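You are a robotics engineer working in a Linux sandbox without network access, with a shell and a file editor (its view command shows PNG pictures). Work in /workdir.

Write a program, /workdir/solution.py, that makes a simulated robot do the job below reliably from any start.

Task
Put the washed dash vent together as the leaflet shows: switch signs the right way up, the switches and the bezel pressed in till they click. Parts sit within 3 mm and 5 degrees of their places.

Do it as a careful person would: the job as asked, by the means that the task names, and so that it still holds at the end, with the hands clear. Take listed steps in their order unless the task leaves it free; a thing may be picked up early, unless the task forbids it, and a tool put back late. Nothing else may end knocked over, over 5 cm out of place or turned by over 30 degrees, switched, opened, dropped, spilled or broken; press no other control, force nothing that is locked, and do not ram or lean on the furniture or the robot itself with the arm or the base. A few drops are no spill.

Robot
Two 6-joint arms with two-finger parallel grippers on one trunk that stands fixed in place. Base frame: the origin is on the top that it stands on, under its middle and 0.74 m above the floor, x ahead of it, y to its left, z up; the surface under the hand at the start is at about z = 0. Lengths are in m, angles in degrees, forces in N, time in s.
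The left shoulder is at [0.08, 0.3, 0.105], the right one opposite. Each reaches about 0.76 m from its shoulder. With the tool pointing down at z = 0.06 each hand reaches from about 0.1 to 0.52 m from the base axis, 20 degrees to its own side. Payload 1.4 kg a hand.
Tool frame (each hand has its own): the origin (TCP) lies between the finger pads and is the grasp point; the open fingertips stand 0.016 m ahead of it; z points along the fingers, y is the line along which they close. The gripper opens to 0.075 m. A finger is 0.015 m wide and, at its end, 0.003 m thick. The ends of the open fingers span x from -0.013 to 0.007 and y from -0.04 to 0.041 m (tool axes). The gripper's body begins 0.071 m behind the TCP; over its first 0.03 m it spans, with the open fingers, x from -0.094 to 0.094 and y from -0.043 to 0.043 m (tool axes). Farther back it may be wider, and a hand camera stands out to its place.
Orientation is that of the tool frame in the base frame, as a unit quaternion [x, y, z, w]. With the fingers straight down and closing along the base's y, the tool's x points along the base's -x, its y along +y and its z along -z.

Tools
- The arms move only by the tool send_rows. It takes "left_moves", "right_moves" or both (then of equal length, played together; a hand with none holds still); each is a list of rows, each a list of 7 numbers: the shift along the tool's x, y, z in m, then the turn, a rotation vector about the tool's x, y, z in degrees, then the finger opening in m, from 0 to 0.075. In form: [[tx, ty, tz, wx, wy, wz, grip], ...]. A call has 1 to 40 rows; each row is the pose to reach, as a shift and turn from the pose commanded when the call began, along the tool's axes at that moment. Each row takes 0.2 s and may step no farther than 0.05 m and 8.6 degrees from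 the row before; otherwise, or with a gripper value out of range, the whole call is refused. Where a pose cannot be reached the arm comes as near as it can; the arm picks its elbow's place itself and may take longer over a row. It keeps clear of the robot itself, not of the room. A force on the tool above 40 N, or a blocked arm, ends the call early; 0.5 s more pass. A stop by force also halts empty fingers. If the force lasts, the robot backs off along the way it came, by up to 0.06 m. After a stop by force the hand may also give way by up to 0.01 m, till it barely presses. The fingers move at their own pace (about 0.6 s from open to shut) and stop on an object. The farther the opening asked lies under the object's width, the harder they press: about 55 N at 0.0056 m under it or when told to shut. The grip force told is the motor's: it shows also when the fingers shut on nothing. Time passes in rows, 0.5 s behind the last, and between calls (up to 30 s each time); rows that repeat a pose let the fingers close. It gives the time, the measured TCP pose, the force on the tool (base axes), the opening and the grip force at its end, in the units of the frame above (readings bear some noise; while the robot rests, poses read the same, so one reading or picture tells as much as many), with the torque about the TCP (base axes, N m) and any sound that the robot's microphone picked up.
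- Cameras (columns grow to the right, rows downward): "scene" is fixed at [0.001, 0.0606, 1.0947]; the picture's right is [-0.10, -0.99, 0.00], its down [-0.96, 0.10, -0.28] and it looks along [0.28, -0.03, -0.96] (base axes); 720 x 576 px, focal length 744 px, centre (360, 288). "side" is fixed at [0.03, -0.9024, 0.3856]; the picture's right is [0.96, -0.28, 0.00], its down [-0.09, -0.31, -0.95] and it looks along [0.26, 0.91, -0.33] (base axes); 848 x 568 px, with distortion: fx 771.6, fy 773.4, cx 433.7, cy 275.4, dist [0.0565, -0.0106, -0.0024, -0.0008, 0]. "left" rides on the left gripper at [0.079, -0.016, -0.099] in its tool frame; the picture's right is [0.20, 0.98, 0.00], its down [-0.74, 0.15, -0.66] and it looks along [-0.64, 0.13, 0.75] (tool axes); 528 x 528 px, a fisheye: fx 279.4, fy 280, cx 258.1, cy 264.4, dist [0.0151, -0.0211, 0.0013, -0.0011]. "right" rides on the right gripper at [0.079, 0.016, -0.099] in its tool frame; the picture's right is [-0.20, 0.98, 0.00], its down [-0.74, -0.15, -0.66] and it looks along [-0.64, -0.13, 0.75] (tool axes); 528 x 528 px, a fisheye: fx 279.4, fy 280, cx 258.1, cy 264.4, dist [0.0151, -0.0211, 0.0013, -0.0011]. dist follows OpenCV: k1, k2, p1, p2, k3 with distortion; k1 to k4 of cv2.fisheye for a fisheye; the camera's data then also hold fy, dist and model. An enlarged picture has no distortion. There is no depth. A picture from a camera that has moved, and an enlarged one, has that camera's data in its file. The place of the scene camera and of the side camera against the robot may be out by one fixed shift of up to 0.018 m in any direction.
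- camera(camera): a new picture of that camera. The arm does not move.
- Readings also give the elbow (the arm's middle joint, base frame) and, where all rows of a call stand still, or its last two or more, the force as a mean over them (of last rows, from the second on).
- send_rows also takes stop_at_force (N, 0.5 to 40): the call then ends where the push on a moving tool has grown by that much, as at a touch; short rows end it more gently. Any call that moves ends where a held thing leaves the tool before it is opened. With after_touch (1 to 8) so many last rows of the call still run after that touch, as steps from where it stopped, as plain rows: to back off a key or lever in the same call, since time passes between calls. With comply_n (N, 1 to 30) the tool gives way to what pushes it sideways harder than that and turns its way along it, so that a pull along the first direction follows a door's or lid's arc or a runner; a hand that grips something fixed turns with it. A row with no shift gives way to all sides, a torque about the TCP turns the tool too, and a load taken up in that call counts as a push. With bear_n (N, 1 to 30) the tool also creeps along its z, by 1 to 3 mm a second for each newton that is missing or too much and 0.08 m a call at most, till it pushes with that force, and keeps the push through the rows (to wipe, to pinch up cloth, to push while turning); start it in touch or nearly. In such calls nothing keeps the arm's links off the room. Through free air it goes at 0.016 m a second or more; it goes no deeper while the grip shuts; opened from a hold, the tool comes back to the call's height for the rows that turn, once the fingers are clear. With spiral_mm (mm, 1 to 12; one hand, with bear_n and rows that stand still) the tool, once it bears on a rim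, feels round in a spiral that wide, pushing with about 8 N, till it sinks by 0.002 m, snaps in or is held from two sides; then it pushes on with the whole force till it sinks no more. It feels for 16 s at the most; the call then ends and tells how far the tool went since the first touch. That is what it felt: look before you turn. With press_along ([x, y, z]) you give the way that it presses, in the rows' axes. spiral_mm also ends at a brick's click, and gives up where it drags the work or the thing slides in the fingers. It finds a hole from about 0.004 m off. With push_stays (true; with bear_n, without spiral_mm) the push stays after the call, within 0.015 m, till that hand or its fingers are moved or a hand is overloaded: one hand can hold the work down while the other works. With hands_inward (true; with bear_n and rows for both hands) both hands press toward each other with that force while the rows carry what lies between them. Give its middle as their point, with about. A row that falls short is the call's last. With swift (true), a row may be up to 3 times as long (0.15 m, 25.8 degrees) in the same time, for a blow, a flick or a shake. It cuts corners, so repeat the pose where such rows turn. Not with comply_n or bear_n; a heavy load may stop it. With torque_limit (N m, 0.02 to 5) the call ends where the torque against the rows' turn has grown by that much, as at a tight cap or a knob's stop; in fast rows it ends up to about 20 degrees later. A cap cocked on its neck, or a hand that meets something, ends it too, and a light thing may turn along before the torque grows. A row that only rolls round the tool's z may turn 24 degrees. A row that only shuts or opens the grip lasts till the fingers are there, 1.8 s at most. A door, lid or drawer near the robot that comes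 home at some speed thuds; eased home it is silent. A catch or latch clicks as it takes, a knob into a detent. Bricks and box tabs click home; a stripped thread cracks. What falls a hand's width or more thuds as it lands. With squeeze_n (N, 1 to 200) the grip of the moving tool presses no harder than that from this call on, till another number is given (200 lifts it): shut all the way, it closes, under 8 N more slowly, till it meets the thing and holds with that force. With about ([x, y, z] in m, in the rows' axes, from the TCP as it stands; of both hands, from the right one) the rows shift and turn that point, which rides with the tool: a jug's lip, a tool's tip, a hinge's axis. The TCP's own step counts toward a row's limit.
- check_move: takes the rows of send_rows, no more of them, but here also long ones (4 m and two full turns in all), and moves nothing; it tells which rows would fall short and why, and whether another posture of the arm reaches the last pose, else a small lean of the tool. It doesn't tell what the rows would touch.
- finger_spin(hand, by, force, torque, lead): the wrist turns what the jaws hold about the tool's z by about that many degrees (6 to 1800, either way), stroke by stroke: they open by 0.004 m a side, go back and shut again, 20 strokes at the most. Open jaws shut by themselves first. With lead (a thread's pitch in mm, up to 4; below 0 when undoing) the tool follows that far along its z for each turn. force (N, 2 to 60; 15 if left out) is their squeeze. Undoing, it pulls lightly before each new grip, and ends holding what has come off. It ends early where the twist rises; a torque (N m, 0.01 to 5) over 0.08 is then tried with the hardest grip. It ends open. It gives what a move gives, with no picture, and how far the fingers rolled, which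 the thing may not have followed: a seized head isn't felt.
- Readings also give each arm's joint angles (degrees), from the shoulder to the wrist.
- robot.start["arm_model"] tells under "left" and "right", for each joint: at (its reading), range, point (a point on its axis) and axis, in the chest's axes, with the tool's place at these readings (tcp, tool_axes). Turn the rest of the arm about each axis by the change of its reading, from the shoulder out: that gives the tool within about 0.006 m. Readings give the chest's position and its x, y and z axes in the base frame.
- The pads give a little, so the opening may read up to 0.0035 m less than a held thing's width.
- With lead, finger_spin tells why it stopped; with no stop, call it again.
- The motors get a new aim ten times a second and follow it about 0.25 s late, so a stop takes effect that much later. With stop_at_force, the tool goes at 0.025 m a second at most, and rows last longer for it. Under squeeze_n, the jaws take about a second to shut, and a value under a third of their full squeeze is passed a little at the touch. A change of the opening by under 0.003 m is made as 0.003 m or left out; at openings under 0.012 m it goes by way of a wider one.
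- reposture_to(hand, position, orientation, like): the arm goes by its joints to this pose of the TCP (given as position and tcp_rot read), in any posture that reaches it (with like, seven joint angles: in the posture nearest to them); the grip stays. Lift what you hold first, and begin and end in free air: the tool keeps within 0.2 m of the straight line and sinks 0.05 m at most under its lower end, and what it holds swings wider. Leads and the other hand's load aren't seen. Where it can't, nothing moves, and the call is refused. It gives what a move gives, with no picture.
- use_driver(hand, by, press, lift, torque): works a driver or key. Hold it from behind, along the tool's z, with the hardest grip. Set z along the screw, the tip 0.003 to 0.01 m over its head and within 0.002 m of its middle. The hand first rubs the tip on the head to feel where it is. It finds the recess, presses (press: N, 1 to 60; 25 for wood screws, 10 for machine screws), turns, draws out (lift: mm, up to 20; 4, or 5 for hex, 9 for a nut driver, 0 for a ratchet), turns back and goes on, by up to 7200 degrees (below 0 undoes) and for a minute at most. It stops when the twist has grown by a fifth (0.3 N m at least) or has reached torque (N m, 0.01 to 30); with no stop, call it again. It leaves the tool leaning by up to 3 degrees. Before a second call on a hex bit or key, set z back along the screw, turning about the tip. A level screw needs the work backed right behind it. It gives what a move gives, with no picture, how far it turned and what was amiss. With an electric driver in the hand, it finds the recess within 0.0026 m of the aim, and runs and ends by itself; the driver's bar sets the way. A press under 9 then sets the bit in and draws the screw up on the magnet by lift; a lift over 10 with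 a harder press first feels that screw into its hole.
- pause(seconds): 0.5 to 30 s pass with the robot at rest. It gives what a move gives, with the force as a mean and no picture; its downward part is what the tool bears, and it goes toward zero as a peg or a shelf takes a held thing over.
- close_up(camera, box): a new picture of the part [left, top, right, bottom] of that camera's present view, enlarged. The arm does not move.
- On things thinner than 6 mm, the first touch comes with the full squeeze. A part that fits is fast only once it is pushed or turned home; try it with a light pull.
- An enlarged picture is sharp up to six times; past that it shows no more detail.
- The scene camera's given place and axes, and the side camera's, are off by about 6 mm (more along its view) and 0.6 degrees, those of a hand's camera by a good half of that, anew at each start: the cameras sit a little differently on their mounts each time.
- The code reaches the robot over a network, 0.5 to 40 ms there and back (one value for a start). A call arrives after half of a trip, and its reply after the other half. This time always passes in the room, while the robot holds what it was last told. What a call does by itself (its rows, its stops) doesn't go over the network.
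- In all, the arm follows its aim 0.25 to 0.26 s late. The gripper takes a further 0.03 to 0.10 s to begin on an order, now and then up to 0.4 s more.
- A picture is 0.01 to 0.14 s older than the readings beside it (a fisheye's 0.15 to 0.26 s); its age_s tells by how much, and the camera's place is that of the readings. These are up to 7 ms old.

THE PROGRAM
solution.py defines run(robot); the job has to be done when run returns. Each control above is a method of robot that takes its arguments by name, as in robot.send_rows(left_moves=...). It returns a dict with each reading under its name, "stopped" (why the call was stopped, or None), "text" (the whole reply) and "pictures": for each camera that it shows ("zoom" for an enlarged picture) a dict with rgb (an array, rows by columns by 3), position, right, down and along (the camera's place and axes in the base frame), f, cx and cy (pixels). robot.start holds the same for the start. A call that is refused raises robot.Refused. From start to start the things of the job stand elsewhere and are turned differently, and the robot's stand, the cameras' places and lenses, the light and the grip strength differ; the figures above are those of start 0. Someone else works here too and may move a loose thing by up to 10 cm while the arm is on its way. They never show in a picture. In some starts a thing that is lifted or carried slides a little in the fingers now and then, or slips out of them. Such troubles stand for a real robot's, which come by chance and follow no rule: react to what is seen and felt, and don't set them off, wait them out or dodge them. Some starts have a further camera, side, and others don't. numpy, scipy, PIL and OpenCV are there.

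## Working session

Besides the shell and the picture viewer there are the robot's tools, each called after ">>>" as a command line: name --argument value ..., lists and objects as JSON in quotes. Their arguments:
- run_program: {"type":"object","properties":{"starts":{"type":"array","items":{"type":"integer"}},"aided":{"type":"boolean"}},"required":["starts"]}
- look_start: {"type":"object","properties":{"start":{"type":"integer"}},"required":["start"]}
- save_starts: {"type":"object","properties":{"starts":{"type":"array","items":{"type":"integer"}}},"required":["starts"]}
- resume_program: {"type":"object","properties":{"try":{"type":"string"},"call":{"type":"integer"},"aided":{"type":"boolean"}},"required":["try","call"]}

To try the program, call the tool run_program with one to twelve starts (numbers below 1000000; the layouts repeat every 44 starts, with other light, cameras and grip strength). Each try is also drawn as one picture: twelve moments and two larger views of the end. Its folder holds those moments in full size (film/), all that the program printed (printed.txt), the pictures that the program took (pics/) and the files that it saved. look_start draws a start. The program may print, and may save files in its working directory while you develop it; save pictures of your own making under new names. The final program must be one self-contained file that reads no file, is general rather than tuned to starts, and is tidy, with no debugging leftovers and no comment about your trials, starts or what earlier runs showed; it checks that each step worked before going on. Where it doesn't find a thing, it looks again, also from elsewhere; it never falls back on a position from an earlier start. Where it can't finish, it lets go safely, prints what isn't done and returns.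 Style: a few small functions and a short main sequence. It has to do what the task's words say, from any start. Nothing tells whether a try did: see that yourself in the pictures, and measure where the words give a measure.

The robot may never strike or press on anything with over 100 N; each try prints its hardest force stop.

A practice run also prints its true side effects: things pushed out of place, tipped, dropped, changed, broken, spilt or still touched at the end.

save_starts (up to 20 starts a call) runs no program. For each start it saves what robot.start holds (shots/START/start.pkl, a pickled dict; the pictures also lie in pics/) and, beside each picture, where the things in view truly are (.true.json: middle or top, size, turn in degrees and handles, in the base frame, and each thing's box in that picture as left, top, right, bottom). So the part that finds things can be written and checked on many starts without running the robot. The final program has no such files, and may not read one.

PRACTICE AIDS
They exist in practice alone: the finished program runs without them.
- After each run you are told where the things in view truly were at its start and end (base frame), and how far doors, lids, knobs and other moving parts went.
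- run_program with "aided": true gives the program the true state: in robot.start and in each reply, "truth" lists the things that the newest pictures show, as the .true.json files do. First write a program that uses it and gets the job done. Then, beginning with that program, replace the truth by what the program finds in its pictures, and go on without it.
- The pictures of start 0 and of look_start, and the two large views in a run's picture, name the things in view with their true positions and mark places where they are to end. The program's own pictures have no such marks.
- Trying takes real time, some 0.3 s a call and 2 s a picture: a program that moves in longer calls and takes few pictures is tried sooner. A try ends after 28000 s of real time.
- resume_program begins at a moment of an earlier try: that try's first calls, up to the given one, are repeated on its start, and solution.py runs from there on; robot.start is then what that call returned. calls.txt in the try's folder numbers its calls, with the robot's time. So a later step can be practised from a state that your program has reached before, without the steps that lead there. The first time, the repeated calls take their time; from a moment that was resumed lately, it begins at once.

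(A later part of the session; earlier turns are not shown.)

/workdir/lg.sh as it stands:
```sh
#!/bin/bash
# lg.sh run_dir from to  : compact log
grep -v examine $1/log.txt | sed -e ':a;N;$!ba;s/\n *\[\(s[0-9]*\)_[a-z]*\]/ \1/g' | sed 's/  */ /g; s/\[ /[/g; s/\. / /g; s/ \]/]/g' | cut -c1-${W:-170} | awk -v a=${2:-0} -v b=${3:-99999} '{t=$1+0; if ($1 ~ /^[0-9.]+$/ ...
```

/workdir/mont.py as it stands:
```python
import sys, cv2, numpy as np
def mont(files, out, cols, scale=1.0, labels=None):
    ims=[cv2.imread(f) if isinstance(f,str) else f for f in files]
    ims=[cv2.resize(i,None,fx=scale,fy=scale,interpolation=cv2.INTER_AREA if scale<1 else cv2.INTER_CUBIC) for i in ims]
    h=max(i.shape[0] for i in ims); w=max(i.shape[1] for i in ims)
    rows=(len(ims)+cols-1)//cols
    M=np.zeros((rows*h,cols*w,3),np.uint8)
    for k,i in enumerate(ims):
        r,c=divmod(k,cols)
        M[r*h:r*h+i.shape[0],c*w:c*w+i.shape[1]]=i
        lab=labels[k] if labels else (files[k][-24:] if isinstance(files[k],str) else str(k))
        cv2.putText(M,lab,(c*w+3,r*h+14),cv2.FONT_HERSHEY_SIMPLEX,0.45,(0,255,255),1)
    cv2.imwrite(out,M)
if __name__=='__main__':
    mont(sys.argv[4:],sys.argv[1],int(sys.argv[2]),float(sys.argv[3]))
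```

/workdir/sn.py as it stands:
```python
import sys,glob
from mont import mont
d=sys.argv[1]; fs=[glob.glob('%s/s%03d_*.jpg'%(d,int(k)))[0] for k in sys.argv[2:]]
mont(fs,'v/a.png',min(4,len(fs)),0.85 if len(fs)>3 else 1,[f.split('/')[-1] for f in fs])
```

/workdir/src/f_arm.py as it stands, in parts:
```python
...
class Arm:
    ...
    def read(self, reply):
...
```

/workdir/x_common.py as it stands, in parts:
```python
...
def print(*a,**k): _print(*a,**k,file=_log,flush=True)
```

```bash
cd /workdir && W=200 ./lg.sh runs/032_start6 705 760; echo ------; W=200 ./lg.sh runs/032_start8 850 890; echo -----;  W=200 ./lg.sh runs/032_start6 990 1070
```

```text
 712.6 locate right 0.87 0.84 500 [0.2 0.2 0.1 -0 0.1 0.1]
 712.6 register 0.88 500 [-0.6 -0.1 -0 0 -0 -0]
 712.6 inspect long vane seat 0.92 0.77 247 [0.1 0.2 -0.3 -1 0 -0] TRUE [-23 -67 60.] err [0 0 0.] tilt 0/0 yaw -90 s115
 712.6 done long vane [-23 -67.] real 759
 712.6 state 465
 716.0 locate right 0.95 0.94 407 [0.6 0.2 0.1 -0 0.1 -0.1]
 716.0 sight any 0.67 0.58 first 0.67 0.58
 716.0 sight thumbwheel 0.67 0.58 171 [-0.4 0.6 0.8 0.9 0 0.3] TRUE [-58 -386 15.] err [-1.1 0.4 0.9] tilt 0/1 yaw 164 s116
 716.0 pick thumbwheel right [-59.1 -385.6 15.9] width 9.0 tool z [0.1 0.3 -10] (0, 0)
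 720.3 locate right 0.93 0.88 145 [0.1 0.3 -0 -0 -0 -0.2]
 720.3 sight any 0.02 0.01 first 0.03 0.02
 720.3 sight thumbwheel 0.03 0.02 175 [4.4 8.3 -0 -0.3 0.1 4.1] TRUE [-112 -363 10.] err [57.3 -14.3 5.8] tilt 90/1 yaw -20 s117
 720.3 SETBACK Setback('the thumbwheel is not where it was') [('install', 1810), ('advance', 1783), ('pick', 1583), ('sight', 1445)]
 722.4 CALL 472 {} stopped in row 1 (left hand): the arm was blocked; the commanded pose is now the measured one | left joints allow a turn about the tool's z of: [120.0, -120.0] / stops so far: 7 / s
 727.0 survey [('beze', 122, 69, 17, 0.4), ('haza', 284, -230, 28, 0.82), ('demi', 247, -354, 28, 0.79), ('lock', 280, -169, 28, 0.76), ('thum', -112, -363, 10, 0.72), ('thum', -173, -291, 15, 0.71)]
 739.8 locate right 0.93 0.90 500 [0.9 -0.9 0 0.1 0.1 0.2]
 739.8 sight any 0.70 0.63 first 0.56 0.45
 739.8 sight thumbwheel 0.70 0.63 174 [0 -0.2 -0.1 24.9 -23.7 -9] TRUE [-112 -363 10.] err [-0.4 -0.3 0.2] tilt 90/89 yaw -20 s118
 739.8 plan thumbwheel cost 8.4 first 2.7
 739.8 pick thumbwheel right [-112.4 -363.3 10.2] width 29.6 tool z [-1.4 -2.9 -9.5] (0, 0)
 747.1 locate right 0.92 0.88 75 [0.4 -0.1 0.1 0 0.1 -0]
 747.1 sight any 0.65 0.61 first 0.65 0.60
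 747.1 sight thumbwheel 0.65 0.60 176 [-0.3 0.4 0 1.2 -1 2.6] TRUE [-112 -363 10.] err [-0.8 0.1 0.2] tilt 90/92 yaw -20 s119
 749.8 reach [-1.6 -0.2 0.2 -0.3 0 -0.2]
 749.8 sight thumbwheel 0.55 0.51 176 [-0.9 -1.2 -0.4 -1 -1.1 1.1] TRUE [-112 -363 10.] err [-1.7 -1.1 -0.2] tilt 90/91 yaw -20 s120
 751.6 reach [0.9 0.3 -0.6 -0.4 0.5 -0.4]
 752.5 closed 28.4 of 29.6
 755.1 hold 0.82 0.80 120 [0.4 -0.3 0.2 0.2 -1.4 0] op 28.4 TRUE [-111 -365 62.] err [-1.3 -0.8 -0.7] tilt 89/89 yaw 115 s121
 755.1 plan thumbwheel cost 5.7 first 0.0
 755.1 hand over thumbwheel from right
------
 857.6 locate right 0.88 0.86 500 [0.2 -0.2 0.2 0 0.1 0]
 857.6 register 0.91 500 [-0 -0 0.2 0 0 -0]
 857.6 inspect long vane seat 0.88 0.57 246 [-0.4 0.4 -0.5 -0.9 0.1 -0] TRUE [-23 -68 60.] err [0 1 0.] tilt 0/0 yaw -90 s121
 857.6 done long vane [-23 -67.] real 883
 857.6 state 543
 861.3 locate right 0.95 0.94 381 [-0.4 1.7 -1.5 -0.2 -0.2 -0.2]
 861.3 sight any 0.09 0.05 first 0.06 0.03
 861.3 sight thumbwheel 0.09 0.05 140 [-8.1 -4.4 -1.5 -1.4 -1.2 68.1] TRUE [243 -349 15.] err [-43 35.3 -1.7] tilt 81/0 yaw -4 s122
 861.3 SETBACK Setback('the thumbwheel is not where it was') [('persist', 1840), ('install', 1810), ('advance', 1780), ('sight', 1445)]
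 869.8 survey [('beze', 138, 50, 17, 0.96), ('haza', 225, -188, 28, 0.76), ('demi', 299, -321, 28, 0.8), ('lock', 101, -185, 0, 0.82), ('thum', -55, -185, 9, 0.64), ('thum', 244, -350, 15, 0.64)]
 889.8 locate right 0.87 0.85 500 [0 0.1 -0.1 -0 -0 0.1]
 889.8 sight any 0.78 0.70 first 0.34 0.27
 889.8 sight thumbwheel 0.78 0.70 181 [-0.2 1.1 1.5 1.6 151.6 34.9] TRUE [-55 -184 11.] err [-0.3 0.2 -0.3] tilt 62/59 yaw -87 s123
 889.8 plan thumbwheel cost 10.4 first 4.4
 889.8 pick thumbwheel right [-55.3 -183.8 10.7] width 29.6 tool z [-0.7 1.8 -9.8] (0, 0)
-----
 990.7 reach [1.5 1.3 -1.3 0.1 -0.3 0.3]
 991.6 reach [1.4 1.1 -1.3 -0 -0 0.2]
 992.5 reach [1.4 0.9 -1.3 -0 0 0.2]
 993.5 closed 26.2 of 26.0
 996.1 hold wider 0.48 0.31 293 first 0.28 0.18
 996.1 guises 0.23 | 0.24 0.22 0.19 0.26
 996.1 hold 0.28 0.18 286 [0.6 0 0.2 -0.5 0.2 0.2] op 26.2 TRUE [280 -170 59.] err [1.2 -0.4 0.7] tilt 0/10 yaw -15 s163
 996.1 seat lock switch right [-27 0 96.] tool z [6.4 0 -7.7]
1001.1 locate right 0.82 0.81 500 [0.4 0.2 0.1 0 0.1 -0.2]
1001.1 register 0.87 500 [-0.2 0.1 -0.1 -0 -0 0]
1001.1 hold wider 0.45 0.42 254 first 0.35 0.24
1001.1 guises 0.29 | 0.29 0.39 0.26 0.43
1001.1 hold 0.45 0.40 327 [-1.7 1.8 1.5 56.3 -1.4 70.4] op 26.2 TRUE [-27 1 113.] err [0.5 -1.5 0.6] tilt 12/1 yaw -90 s164
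1001.1 aim off [-0.2 -0.5 31.6 -0.1 0.6 0.1]
1002.8 reach [0.6 -1.4 -0.9 0.2 -0 0.2]
1005.9 register 0.87 500 [-0.1 -0 0.1 0 -0 0.1]
1005.9 hold wider 0.70 0.44 275 first 0.29 0.23
1005.9 guises 0.26 | 0.28 0.27 0.22 0.32
1005.9 hold 0.29 0.23 281 [0.3 0.2 0.1 -0.4 -1.3 0.3] op 26.2 TRUE [-27 0 88.] err [-0.3 -1.1 0.3] tilt 11/1 yaw -90 s165
1005.9 aim off [-0.3 -1.3 6.6 -0.3 0.3 -0.4]
1007.6 register 0.79 500 [0.6 -0.3 0.2 0.1 0.1 -0.1]
1007.6 hold wider 0.70 0.65 120 first 0.28 0.19
1007.6 guises 0.67 | 0.68 0.37 0.68 0.37
1007.6 hold 0.70 0.65 120 [1.1 0.6 2.8 -12.3 11.2 3.6] op 26.2 TRUE [-27 0 80.] err [-1.1 1.2 -1.8] tilt 12/16 yaw -90 s166
1007.6 aim off [1.6 -1.6 -4.4 11.8 11 5.1]
1010.6 register 0.82 297 [-0.6 0 -0.1 -0 0 0.2]
1010.6 hold wider 0.84 0.81 123 first 0.72 0.63
1010.6 guises 0.83 | 0.82 0.48 0.82 0.48
1010.6 hold 0.84 0.81 123 [1 0.1 -2.1 -2.5 -1.1 -0.7] op 26.2 TRUE [-27 3 83.] err [-2.5 2.2 -1.7] tilt 13/2 yaw -92 s167
1010.6 aim off [-2.9 4.8 14.2 1.5 -1.8 4.3]
1011.9 reach [-0.6 -3 2.1 0.5 -0.2 -0.4]
1012.8 reach [-2.8 -0.5 0.2 0.1 -0.2 0.1]
1013.7 reach [-2.2 -0.8 0.4 0.1 -0.1 0.1]
1016.8 register 0.82 467 [0.4 0.4 -0.2 -0.1 0 -0.2]
1016.8 hold wider 0.61 0.58 134 first 0.57 0.52
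1016.8 guises 0.54 | 0.55 0.36 0.55 0.36
1016.8 hold 0.57 0.52 168 [-0.1 -0 0 0.2 -0.1 -0] op 26.2 TRUE [-24 -2 92.] err [-2 2 -1.5] tilt 11/0 yaw -96 s168
1016.8 aim off [1 0.1 8.5 -0.2 -0.1 0.1]
1018.9 register 0.82 337 [0.7 -0.2 0.2 0 0.1 -0.1]
1018.9 hold wider 0.70 0.61 126 first 0.67 0.63
1018.9 guises 0.65 | 0.64 0.43 0.64 0.43
1018.9 hold 0.67 0.63 140 [0.2 0.1 0 -0.3 0.1 -0.3] op 26.2 TRUE [-24 -2 83.] err [-3.1 1.5 -2.1] tilt 11/0 yaw -96 s169
1018.9 aim off [-0.1 -0.3 -1.1 -0.5 -0.1 0.8]
1035.9 CALL 689 ['bear_n', 'spiral_mm', 'press_along'] None | right joints allow a turn about the tool's z of: [50.0, -200.0] / the right tool went since the first touch: [-0.005, 0.002, -0.0034] / st
1036.8 CALL 690 ['stop_at_force'] stopped in row 1 (right hand): the force on the tool changed by as much as was asked; the commanded pose now lies on the row's line, as far along as the tool got | ri
1036.8 register 0.84 192 [-1 0.3 -0.3 -0 -0.2 0]
1036.8 hold wider 0.80 0.67 108 first 0.67 0.65
1036.8 guises 0.66 | 0.70 0.45 0.70 0.45
1036.8 hold 0.67 0.65 115 [-0.2 0.1 -0 0.4 -0 -0.3] op 26.4 TRUE [-27 0 81.] err [-2.3 1 -1.8] tilt 15/4 yaw -95 s170
1036.8 aim off [-3.3 1.2 -2.9 -1 -4.3 2.1]
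1038.6 register 0.78 261 [-0.2 -0.1 0 0 0 0.1]
1038.6 guises 0.73 | 0.74 0.42 0.75 0.42
1038.6 hold 0.77 0.70 107 [-0.2 0 0 0.9 -0 -0.1] op 26.4 TRUE [-27 0 81.] err [-2.3 1.6 -2] tilt 12/1 yaw -95 s171
1038.6 aim off [-2.5 2 12 -1.7 -0.7 1.3]
1039.8 reach [4.2 -1.6 1.9 0.6 1.2 -0.4]
1040.7 reach [2.3 -0.2 -0.7 -0.1 0.9 -0.2]
1041.6 reach [1.6 0.2 0.3 -0 1 0.1]
1047.8 register 0.82 456 [0.2 0.1 -0.1 -0 0 -0.2]
1047.8 hold wider 0.60 0.57 135 first 0.61 0.50
1047.8 guises 0.55 | 0.50 0.37 0.50 0.37
1047.8 hold 0.61 0.50 285 [0.1 0.2 0.2 0.6 0.7 -0.6] op 26.4 TRUE [-25 -1 92.] err [-2.5 2.2 -2.2] tilt 10/1 yaw -97 s172
1047.8 aim off [-0.2 1.4 7.8 -0.7 1 -0.2]
1049.9 register 0.82 317 [0.6 0 0.1 -0 0.1 -0.1]
1049.9 hold wider 0.70 0.59 128 first 0.67 0.58
1049.9 guises 0.62 | 0.63 0.43 0.63 0.43
1049.9 hold 0.67 0.58 134 [0.1 0.2 -0.1 -0.9 0.5 -0.6] op 26.4 TRUE [-25 -3 83.] err [-3 2.4 -1.9] tilt 11/0 yaw -96 s173
1049.9 aim off [-0.9 -0.7 -0.9 0.3 0.5 1.4]
1054.8 CALL 702 ['bear_n', 'spiral_mm', 'press_along'] stopped in row 3 (right hand): it sank and bears again, or is held from two sides; the commanded pose is now the measured one | right joints allo
1054.8 register 0.82 260 [-0.3 -0 -0.1 -0 -0 0]
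1054.8 hold wider 0.85 0.70 204 first 0.75 0.64
1054.8 guises 0.69 | 0.71 0.50 0.71 0.50
1054.8 hold 0.75 0.64 112 [-0.1 -0.1 0 -0.1 -0 0.2] op 26.4 TRUE [-24 -1 81.] err [-3 2.2 -1.9] tilt 12/0 yaw -95 s174
1054.8 aim off [-0.1 1.1 -2.9 0.3 -0.5 2.7]
1056.9 register 0.83 253 [-0.7 0 -0 -0 -0.1 0.3]
1056.9 hold wider 0.73 0.71 103 first 0.69 0.67
1056.9 guises 0.68 | 0.70 0.48 0.70 0.48
1056.9 hold 0.69 0.67 111 [-0 -0.1 0.1 0.4 -0 0.2] op 26.4 TRUE [-25 -1 81.] err [-1.7 2.6 -2.2] tilt 13/1 yaw -96 s175
1056.9 aim off [-0.2 1.5 11.8 0.2 -2 0.4]
1056.9 SETBACK Setback("the lock switch doesn't go in") [('install', 1810), ('advance', 1789), ('fit_in', 1705), ('feel_in', 1688)]
1058.4 CALL 706 {} stopped in row 1 (left hand): the arm was blocked; the commanded pose is now the measured one | left joints allow a turn about the tool's z of: [120.0, -120.0] / stops so far: 8 / s
1061.6 plan lock switch cost 5.4 first 0.0
1061.6 seat lock switch right [-27 0 96.] tool z [7.7 -2.3 -6]
1065.5 locate right 0.79 0.76 500 [1 -0.2 0.1 0 0.1 -0.3]
1065.5 register 0.82 500 [0.1 0.2 0.1 -0 0 -0.1]
1065.5 hold wider 0.60 0.57 273 first 0.49 0.45
1065.5 guises 0.47 | 0.48 0.40 0.48 0.40
1065.5 hold 0.49 0.45 164 [0 -0 -0 -0 0.1 0.1] op 26.4 TRUE [-27 2 133.] err [-2.5 1.5 -1.5] tilt 14/2 yaw -95 s176
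1065.5 aim off [-3 3.3 49.5 0.7 -2.2 1.5]
1067.6 reach [-4.8 0.3 -4 -0.7 -0.5 0.7]
1068.5 reach [-4.7 0.7 -3.1 -0.7 -0.5 0.6]
1069.4 reach [-4.2 0.5 -2.8 -0.6 -0.5 0.5]
```

```bash
cd /workdir && grep -h "closed" runs/032_start*/log.txt runs/029_start*/log.txt | grep "of 26" | awk '{print $3}' | sort -n | tr '\n' ' '; echo; grep -h -A12 "pick .* switch" runs/032_start*/log.txt runs/029_start*/log.txt | grep -E "pick .* switch|closed|  hold [0-9]" | sed 's/  */ /g' | cut -c1-150 | head -90; python3 sn.py runs/032_start6 162 163 164 165
```

```text
24.7 24.9 24.9 24.9 25.0 25.0 25.1 25.1 25.1 25.1 25.1 25.1 25.1 25.1 25.2 25.2 25.2 25.2 25.2 25.2 25.2 25.2 25.2 25.2 25.2 25.4 26.0 26.2 26.5 26.9 27.0 27.2 27.4 
 859.4 pick hazard switch right [ 284.2 -229.7 28.5] width 26.0 tool z [ 2. 1.8 -9.6] (12, -20)
 874.2 closed 25.4 of 26.0
 920.9 pick demister switch right [ 247. -353.3 28. ] width 26.0 tool z [ 1.4 -1.5 -9.8] (-12, 20)
 937.7 closed 26.0 of 26.0
 980.4 pick lock switch right [ 281. -169.2 28.1] width 26.0 tool z [ 3.2 5.9 -7.4] (12, 0)
 876.6 pick hazard switch right [ 286.1 -303.9 28.3] width 26.0 tool z [ 2. 3.3 -9.2] (12, -20)
 909.9 pick hazard switch right [ 336.9 -218.2 28.7] width 26.0 tool z [ 3.2 5. -8. ] (-22, -20)
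 930.5 pick hazard switch right [ 336.7 -219.8 28.3] width 26.0 tool z [ 3.2 5. -8. ] (-22, -20)
 935.6 pick hazard switch right [ 336.7 -219.8 28.3] width 26.0 tool z [ 3.2 5. -8. ] (-22, -20)
 969.7 pick hazard switch right [ 70. -435. 28.] width 26.0 tool z [-0.6 -3.4 -9.4] (0, 0)
1058.6 pick demister switch right [ 360.3 -271.9 28.6] width 26.0 tool z [ 4. 5. -7.7] (0, 0)
1071.5 closed 25.2 of 26.0
1086.0 pick demister switch right [ 70. -435. 28.] width 26.0 tool z [-1.7 -3. -9.4] (0, 0)
1151.8 pick lock switch right [ 208.3 -266. 28.3] width 26.0 tool z [ 3. -1.6 -9.4] (0, 0)
1162.1 closed 24.9 of 26.0
1017.6 pick hazard switch right [ 225.5 -187.4 28.4] width 26.0 tool z [ 3.1 1.6 -9.4] (0, 0)
1026.4 closed 25.2 of 26.0
1076.4 pick demister switch right [ 299.3 -321.4 28.7] width 26.0 tool z [ 3.4 -0.1 -9.4] (0, 0)
1105.6 pick demister switch right [ 85. -405. 28.] width 26.0 tool z [-0.6 -3.4 -9.4] (0, 0)
1166.7 pick lock switch right [ 99.2 -182.1 28.2] width 26.0 tool z [ 0.2 -0. -10. ] (0, 0)
1174.5 closed 25.2 of 26.0
1176.9 hold 0.82 0.74 247 [-0.1 -0.1 -0. -0. 0.9 0. ] op 25.2 TRUE [ 98. -182. 64.] err [ 0.4 -0.7 -0.2] tilt 0/0 yaw 82
 851.9 pick hazard switch right [ 165. -275. 30.] width 26.0 tool z [ 3.4 0. -9.4] (0, 0)
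 947.7 pick demister switch right [ 207.4 -300.7 28. ] width 26.0 tool z [ 1.8 -2.9 -9.4] (0, 0)
1011.0 pick lock switch right [ 265.6 -262.7 27.9] width 26.0 tool z [ 3.2 1.5 -9.4] (0, 0)
1042.3 pick lock switch right [ 70. -420. 28.] width 26.0 tool z [ 0.6 3.4 -9.4] (0, 0)
1055.1 closed 25.1 of 26.0
1191.9 pick hazard switch right [ 220.9 -282.3 28.5] width 26.0 tool z [ 1.9 -3.5 -9.2] (-12, 20)
1204.7 closed 27.0 of 26.0
1359.6 pick demister switch right [ 32. -447.3 28.5] width 26.0 tool z [ -0. 0. -10.] (0, 0)
1368.9 closed 25.2 of 26.0
1371.4 hold 0.84 0.78 297 [-0.1 -0.3 -0.4 -0.2 -0.2 0.4] op 25.2 TRUE [ 32. -449. 64.] err [-1.1 -1. 0.2] tilt 1/0 yaw 40
1383.7 pick demister switch right [ 70. -420. 28.] width 26.0 tool z [ 1.7 3. -9.4] (0, 0)
1445.4 pick lock switch left [ 161.1 -183. 28.3] width 26.0 tool z [ 1. -6.4 -7.6] (0, 0)
 815.4 pick hazard switch right [ 260.4 -277.1 28. ] width 24.0 tool z [ 2.2 -2.6 -9.4] (0, 0)
 827.5 closed 23.0 of 24.0
 841.2 pick hazard switch right [ 85. -405. 28.] width 26.0 tool z [-0.6 -3.4 -9.4] (0, 0)
 849.0 closed 25.2 of 26.0
 892.8 pick demister switch right [ 152. -375.1 28. ] width 26.0 tool z [ 2.3 -3. -9.3] (0, 0)
 948.0 pick lock switch right [ 250.9 -167.8 28.3] width 26.0 tool z [ 3.4 -0.3 -9.4] (0, 0)
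 757.9 pick hazard switch right [ 165. -275. 30.] width 26.0 tool z [ 1.7 0. -9.8] (0, 0)
 765.9 closed 25.2 of 26.0
 768.5 hold 0.85 0.83 279 [-0.4 -0.1 0. 0.2 0. 0.1] op 25.0 TRUE [ 165. -275. 63.] err [ 1. 0.9 -0.2] tilt 0/0 yaw -90
 804.4 pick demister switch right [ 329.7 -328.7 28.2] width 26.0 tool z [ 4.8 1.4 -8.6] (0, 0)
 812.4 closed 25.0 of 26.0
 815.0 hold 0.83 0.80 301 [-1.5 -0.1 -1.1 0.2 -0.3 0.2] op 25.0 TRUE [ 330. -328. 59.] err [-0.3 -0.9 0.1] tilt 0/0 yaw -73
 855.0 pick lock switch right [ 327. -238.7 28.3] width 26.0 tool z [ 1.9 1.8 -9.6] (-12, -20)
 868.4 closed 27.4 of 26.0
 999.2 pick hazard switch right [ 332.4 -239.6 29.3] width 26.0 tool z [ 2.6 7.2 -6.4] (0, 0)
1005.3 pick hazard switch right [ 340.3 -238.8 35.4] width 26.0 tool z [ 4.9 5.9 -6.4] (0, -20)
1029.4 pick hazard switch right [ 332.6 -239.4 28.3] width 26.0 tool z [ 3.7 5.5 -7.5] (12, 0)
1039.7 closed 26.5 of 26.0
1223.4 pick hazard switch left [-110. -30. 28.] width 26.0 tool z [ 1.3 1.1 -9.8] (0, 0)
1322.9 pick demister switch right [ 165. -327. 30.] width 26.0 tool z [ 5. 0. -8.7] (0, 0)
1417.0 pick lock switch right [ 241.7 -156.8 27.7] width 26.0 tool z [ 3.1 -2.3 -9.2] (-12, 20)
1167.8 pick hazard switch right [ 277. -250. 28.3] width 26.0 tool z [ 1.5 4.8 -8.6] (0, 0)
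1229.5 pick demister switch right [ 243.3 -319.3 28.2] width 26.0 tool z [ 3.1 -1.4 -9.4] (0, 0)
1289.9 pick lock switch right [ 214.6 -209.3 28. ] width 26.0 tool z [ 2.8 -2. -9.4] (0, 0)
1296.0 closed 25.1 of 26.0
1298.7 hold 0.77 0.72 262 [ 1.1 -0.2 -0.5 0.4 0.6 0.1] op 25.1 TRUE [ 218. -207. 62.] err [-0.1 -0.1 -0.6] tilt 0/0 yaw -126
```

View /workdir/v/a.png

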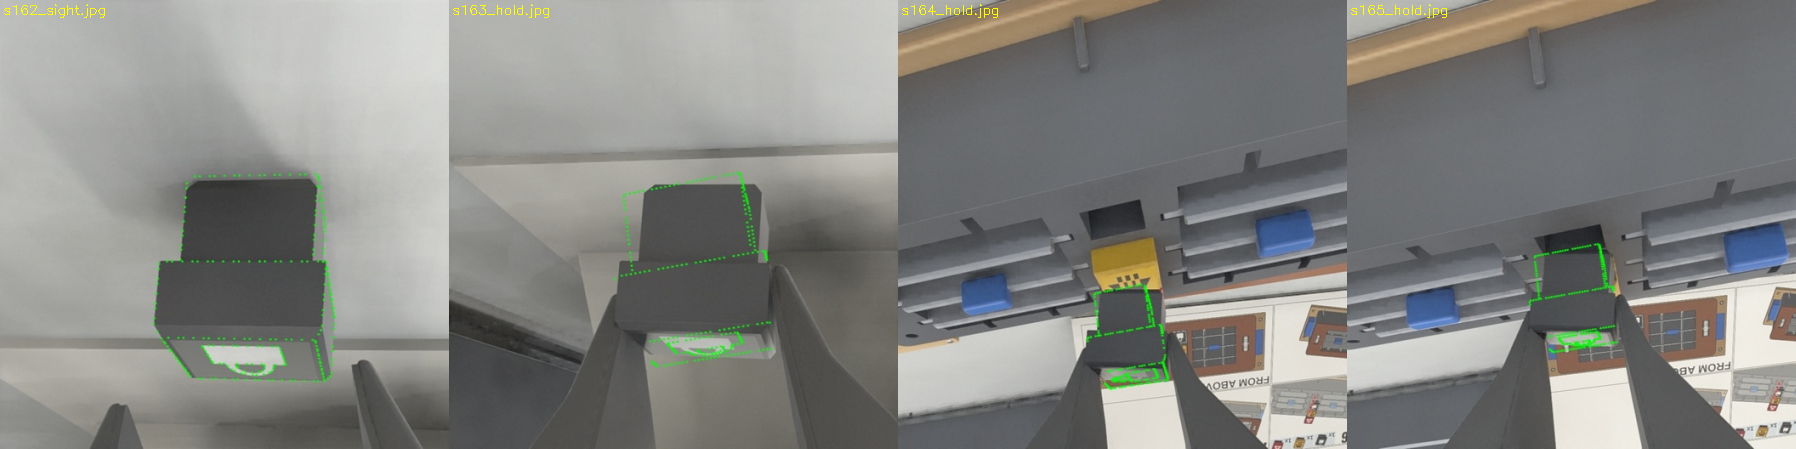

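```bash
cd /workdir && grep -h "closed" runs/03[0-2]_start*/log.txt runs/029_start*/log.txt | awk '{a[$5]=a[$5]" "$3} END{for(k in a){print k":"; print a[k]}}' | python3 -c "
import sys
L=sys.stdin.read().split('\n')
for k,v in zip(L[::2],L[1::2]):
    v=sorted(map(float,v.split())); print(k,len(v),v[:3],v[len(v)//2],v[-6:])
"; cat t46.py | head -30; cat lib.py | head -40; cat t22.py | head -50
```

```text
29.6: 2 [28.4, 28.6] 28.6 [28.4, 28.6]
25.0: 27 [0.0, 0.0, 23.5] 24.2 [24.3, 24.4, 24.4, 24.4, 24.4, 25.0]
9.0: 29 [0.0, 7.8, 7.9] 8.2 [8.3, 8.3, 8.3, 8.3, 8.4, 8.4]
4.0: 89 [0.0, 0.0, 2.9] 3.0 [3.1, 3.1, 3.1, 3.1, 3.1, 3.3]
26.0: 33 [24.7, 24.9, 24.9] 25.2 [26.2, 26.5, 26.9, 27.0, 27.2, 27.4]
24.0: 1 [23.0] 23.0 [23.0]
8.0: 21 [6.9, 6.9, 6.9] 7.0 [7.1, 7.1, 7.1, 7.2, 7.2, 7.2]
46.0: 13 [0.0, 8.2, 44.8] 45.1 [45.1, 45.2, 45.3, 45.3, 45.4, 46.2]
import sys,glob,re,numpy as np
np.set_printoptions(precision=1,suppress=True,linewidth=200)
for d in sorted(glob.glob('runs/%s*'%sys.argv[1])):
    L=open(d+'/log.txt').read().splitlines(); seqs=[]; cur=[]; hov=[]
    for l in L:
        if '  reach [' in l: cur.append(np.array(re.findall(r'-?[\d.]+',l.split('[')[1]),float))
        else:
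            if cur: seqs.append(cur); cur=[]
            if 'aim off' in l:
                v=np.array(re.findall(r'-?[\d.]+',l.split('[')[1]),float)
                if 14<v[2]<25: hov.append(v)
    last=np.array([s[-1][:3] for s in seqs]); n=np.array([len(s) for s in seqs]); hov=np.array(hov)
    print(d,'reach n',np.bincount(n)[1:],'last>2: %d >3: %d'%((np.linalg.norm(last,axis=1)>2).sum(),(np.linalg.norm(last,axis=1)>3).sum()),'mean',last.mean(0),'sd',last.std(0),'| hover',hov.mean(0)[:3],hov.std(0)[:3])
import glob, json, os, pickle, sys, time
for _f in sorted(glob.glob('/workdir/src/*.py')):
    exec(compile(open(_f).read(), _f, 'exec'))
from mont import mont
np.set_printoptions(precision=2, suppress=True, linewidth=170)
def loadpic(path):
    c=json.load(open(path.replace('.png','.json')))
    c['rgb']=cv2.imread(path)[:,:,::-1].copy(); return Picture(c)
def draw(pic, items, others=(), scale=1, gain=1.0, crop=None):
    im=cv2.resize(np.clip(pic.rgb[:,:,::-1]*float(gain),0,255).astype(np.uint8),None,fx=scale,fy=scale,interpolation=cv2.INTER_CUBIC)
    cols=[(0,255,0),(255,0,255),(0,255,255),(255,255,0),(0,0,255)]
    for k,(shape,frame) in enumerate(items):
        seen,px,n=pic.edges_of(shape,frame,others,most=3000)
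        for u in (px+0.5)*scale-0.5:
            cv2.circle(im,(int(round(u[0]*16)),int(round(u[1]*16))),8,cols[k%5],-1,cv2.LINE_AA,4)
    if crop: im=im[int(crop[1]*scale):int(crop[3]*scale),int(crop[0]*scale):int(crop[2]*scale)]
    return im
def calib(make, par, free, views, spread=(30,30,30,5,5,5), rounds=3, verbose=True):
    """views: list of [picture, frame, others]; make(par)->Shape. Optimises poses and the free parameters."""
    from scipy.spatial import cKDTree
    par=dict(par)
    for rd in range(rounds):
        shape=make(par); shapes=[make({**par,k:par[k]+0.05}) for k in free]
        H=np.eye(len(free))*1e-2; b=np.zeros(len(free)); sup=[]
        for v in views:
            pic,frame,others=v
            f=fit_edges(pic,shape,frame,np.diag(np.square(spread)*1.),others,(4,2,2)); v[1]=frame=f.frame; sup.append(f.support)
            seen,px,n=pic.edges_of(shape,frame,others,most=3000)
            off,st=pic.crossings(px,n,4); w0=(2.0 if rd<rounds-2 else 1.0)
            vo=st*np.exp(-.5*(off/w0)**2); be=np.arange(len(vo)),vo.argmax(1); w=vo[be]; e=off[be]
            P=shape.points[seen]
            Jp=np.array([((pic.project(place(frame@twist(0.01*s),P))-px)*n).sum(1) for s in np.eye(6)]).T/0.01
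            Jg=[]
            for s2 in shapes:
                feat=lambda s,i=slice(None): np.c_[s.points[i],3*np.abs(s.along[i]),3*(s.one[i]+s.two[i])]
                _,j=cKDTree(feat(s2)).query(feat(shape,seen))
                d=s2.points[j]-P; d-=(d*s2.along[j]).sum(1)[:,None]*s2.along[j]
                d[norm(d,axis=1)>0.2]=0
                Jg.append(((pic.project(place(frame,P+d))-px)*n).sum(1)/0.05)
            Jg=np.array(Jg).T
from lib import *
import lib
def true_parts(n):
    W=workframe(n); out=[]
    for t in truth(n):
        if 'centre' not in t or t['name'] not in NAMED: continue
        k=NAMED[t['name']]; c=place(inv(W),np.array(t['centre'])*1000); tilt=t['tilt']
        yaw=t['yaw']+(90 if 'switch' in k.name or k is FRONT or k is THUMBWHEEL else 0)
        if k is THUMBWHEEL: tilt=0 if c[2]>13 else 64
        T=turn(z=yaw)@turn(x=tilt if tilt<90 or k is not SLIDER else 83); cs=k.shape.corners; mid=(cs.max(0)+cs.min(0))/2
        F=shift(*c)@T@shift(*-mid); low=place(F,cs)[:,2].min()
        if low<1.5: F=shift(z=-low)@F
        out.append(Part(k,F))
    return out
def leaflet(n):
    f='shots/%d/leaf.pkl'%n
    if os.path.exists(f): return pickle.load(open(f,'rb'))
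    p=Picture(Fake(n).start['pictures']['scene']); F=find_work(p).frame
    g=search_edges(p,LEAFLET,[F@shift(260,y,2)@turn(z=a)@turn(y=-60) for y in (-30,90) for a in range(-16,17,4)],60,spread(50,80,50,10,5,10),scale=2,tries=6)
    P=inv(F)@g.frame; P=shift(*P[:2,3])@turn(z=heading(P)); pickle.dump(P,open(f,'wb')); return P
def setup(n):
    r=Fake(n); arms=[Arm(r,s) for s in ('left','right')]; W=workframe(n)
    for a in arms: a.base=inv(W); a.joints=PARKED.copy(); a.aim=PARKED.copy()
    return arms,true_parts(n),[(SURROUNDS,np.eye(4)),(TRUNK,inv(W)),(LEAFLET_STAND,leaflet(n))]
if __name__=='__main__':
  for n in map(int,sys.argv[1:]):
    arms,parts,fixed=setup(n); out='%2d '%n; t0=time.time(); left=list(parts)
    for k,seat in JOB:
            part=next((p for p in left if p.kind is k),None)
            if part is None: out+='?? '; continue
            left.remove(part)
            g=Ground(fixed+[(p.shape,p.frame) for p in parts if p is not part]); s=k.name[:2]+':'; holder=None
            if k in(SHORT,LONG): part.frame=seat; continue
            try:
                for it in range(6):
                    if holder is None: starts=efforts(arms,g,k.shape,part.frame[None],k.grips,SKEWED)[:,0]
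                    st=plan(arms,g,part,k.grips,starts,shift(z=k.travel)@seat@k.twins)
                    if holder is None:
                        R=[stances(st.arm,g,k.shape,part.frame[None],np.array([st.grip]),*sk) for sk in SKEWED]; i=np.argmin([r[0][0] for r in R]); c,T,l=R[i]
                        s+='%s%.0f%s'%(st.arm.side[0].upper(),c[0],SKEWED[i] if i else '')
                        st.arm.grip=st.arm.opening=st.grip['width']+12
                        q=st.arm.solve(shift(z=l[0])@T[0]); route(st.arm,arms[1-arms.index(st.arm)],Ground(fixed+[(p.shape,p.frame) for p in parts]),q)
                    if st.action=='seat': s+='>%.0f'%stances(st.arm,g,k.shape,st.frame[None],np.array([st.grip]))[0][0]; break
                    if st.action=='table': s+='t'; part.frame=st.frame; holder=None
                    else:
                        s+='h'; holder=1-arms.index(st.arm); starts=np.full((2,len(k.grips)),np.inf); starts[holder,[i for i,x in enumerate(k.grips) if x==st.next_grip][0]]=0
            except Setback as e: s+='!!'+str(e)[:12]+str(part.frame[:2,3].round())
            part.frame=seat; out+=s+' '
    print(out,'%.0fs'%(time.time()-t0),flush=True)
```

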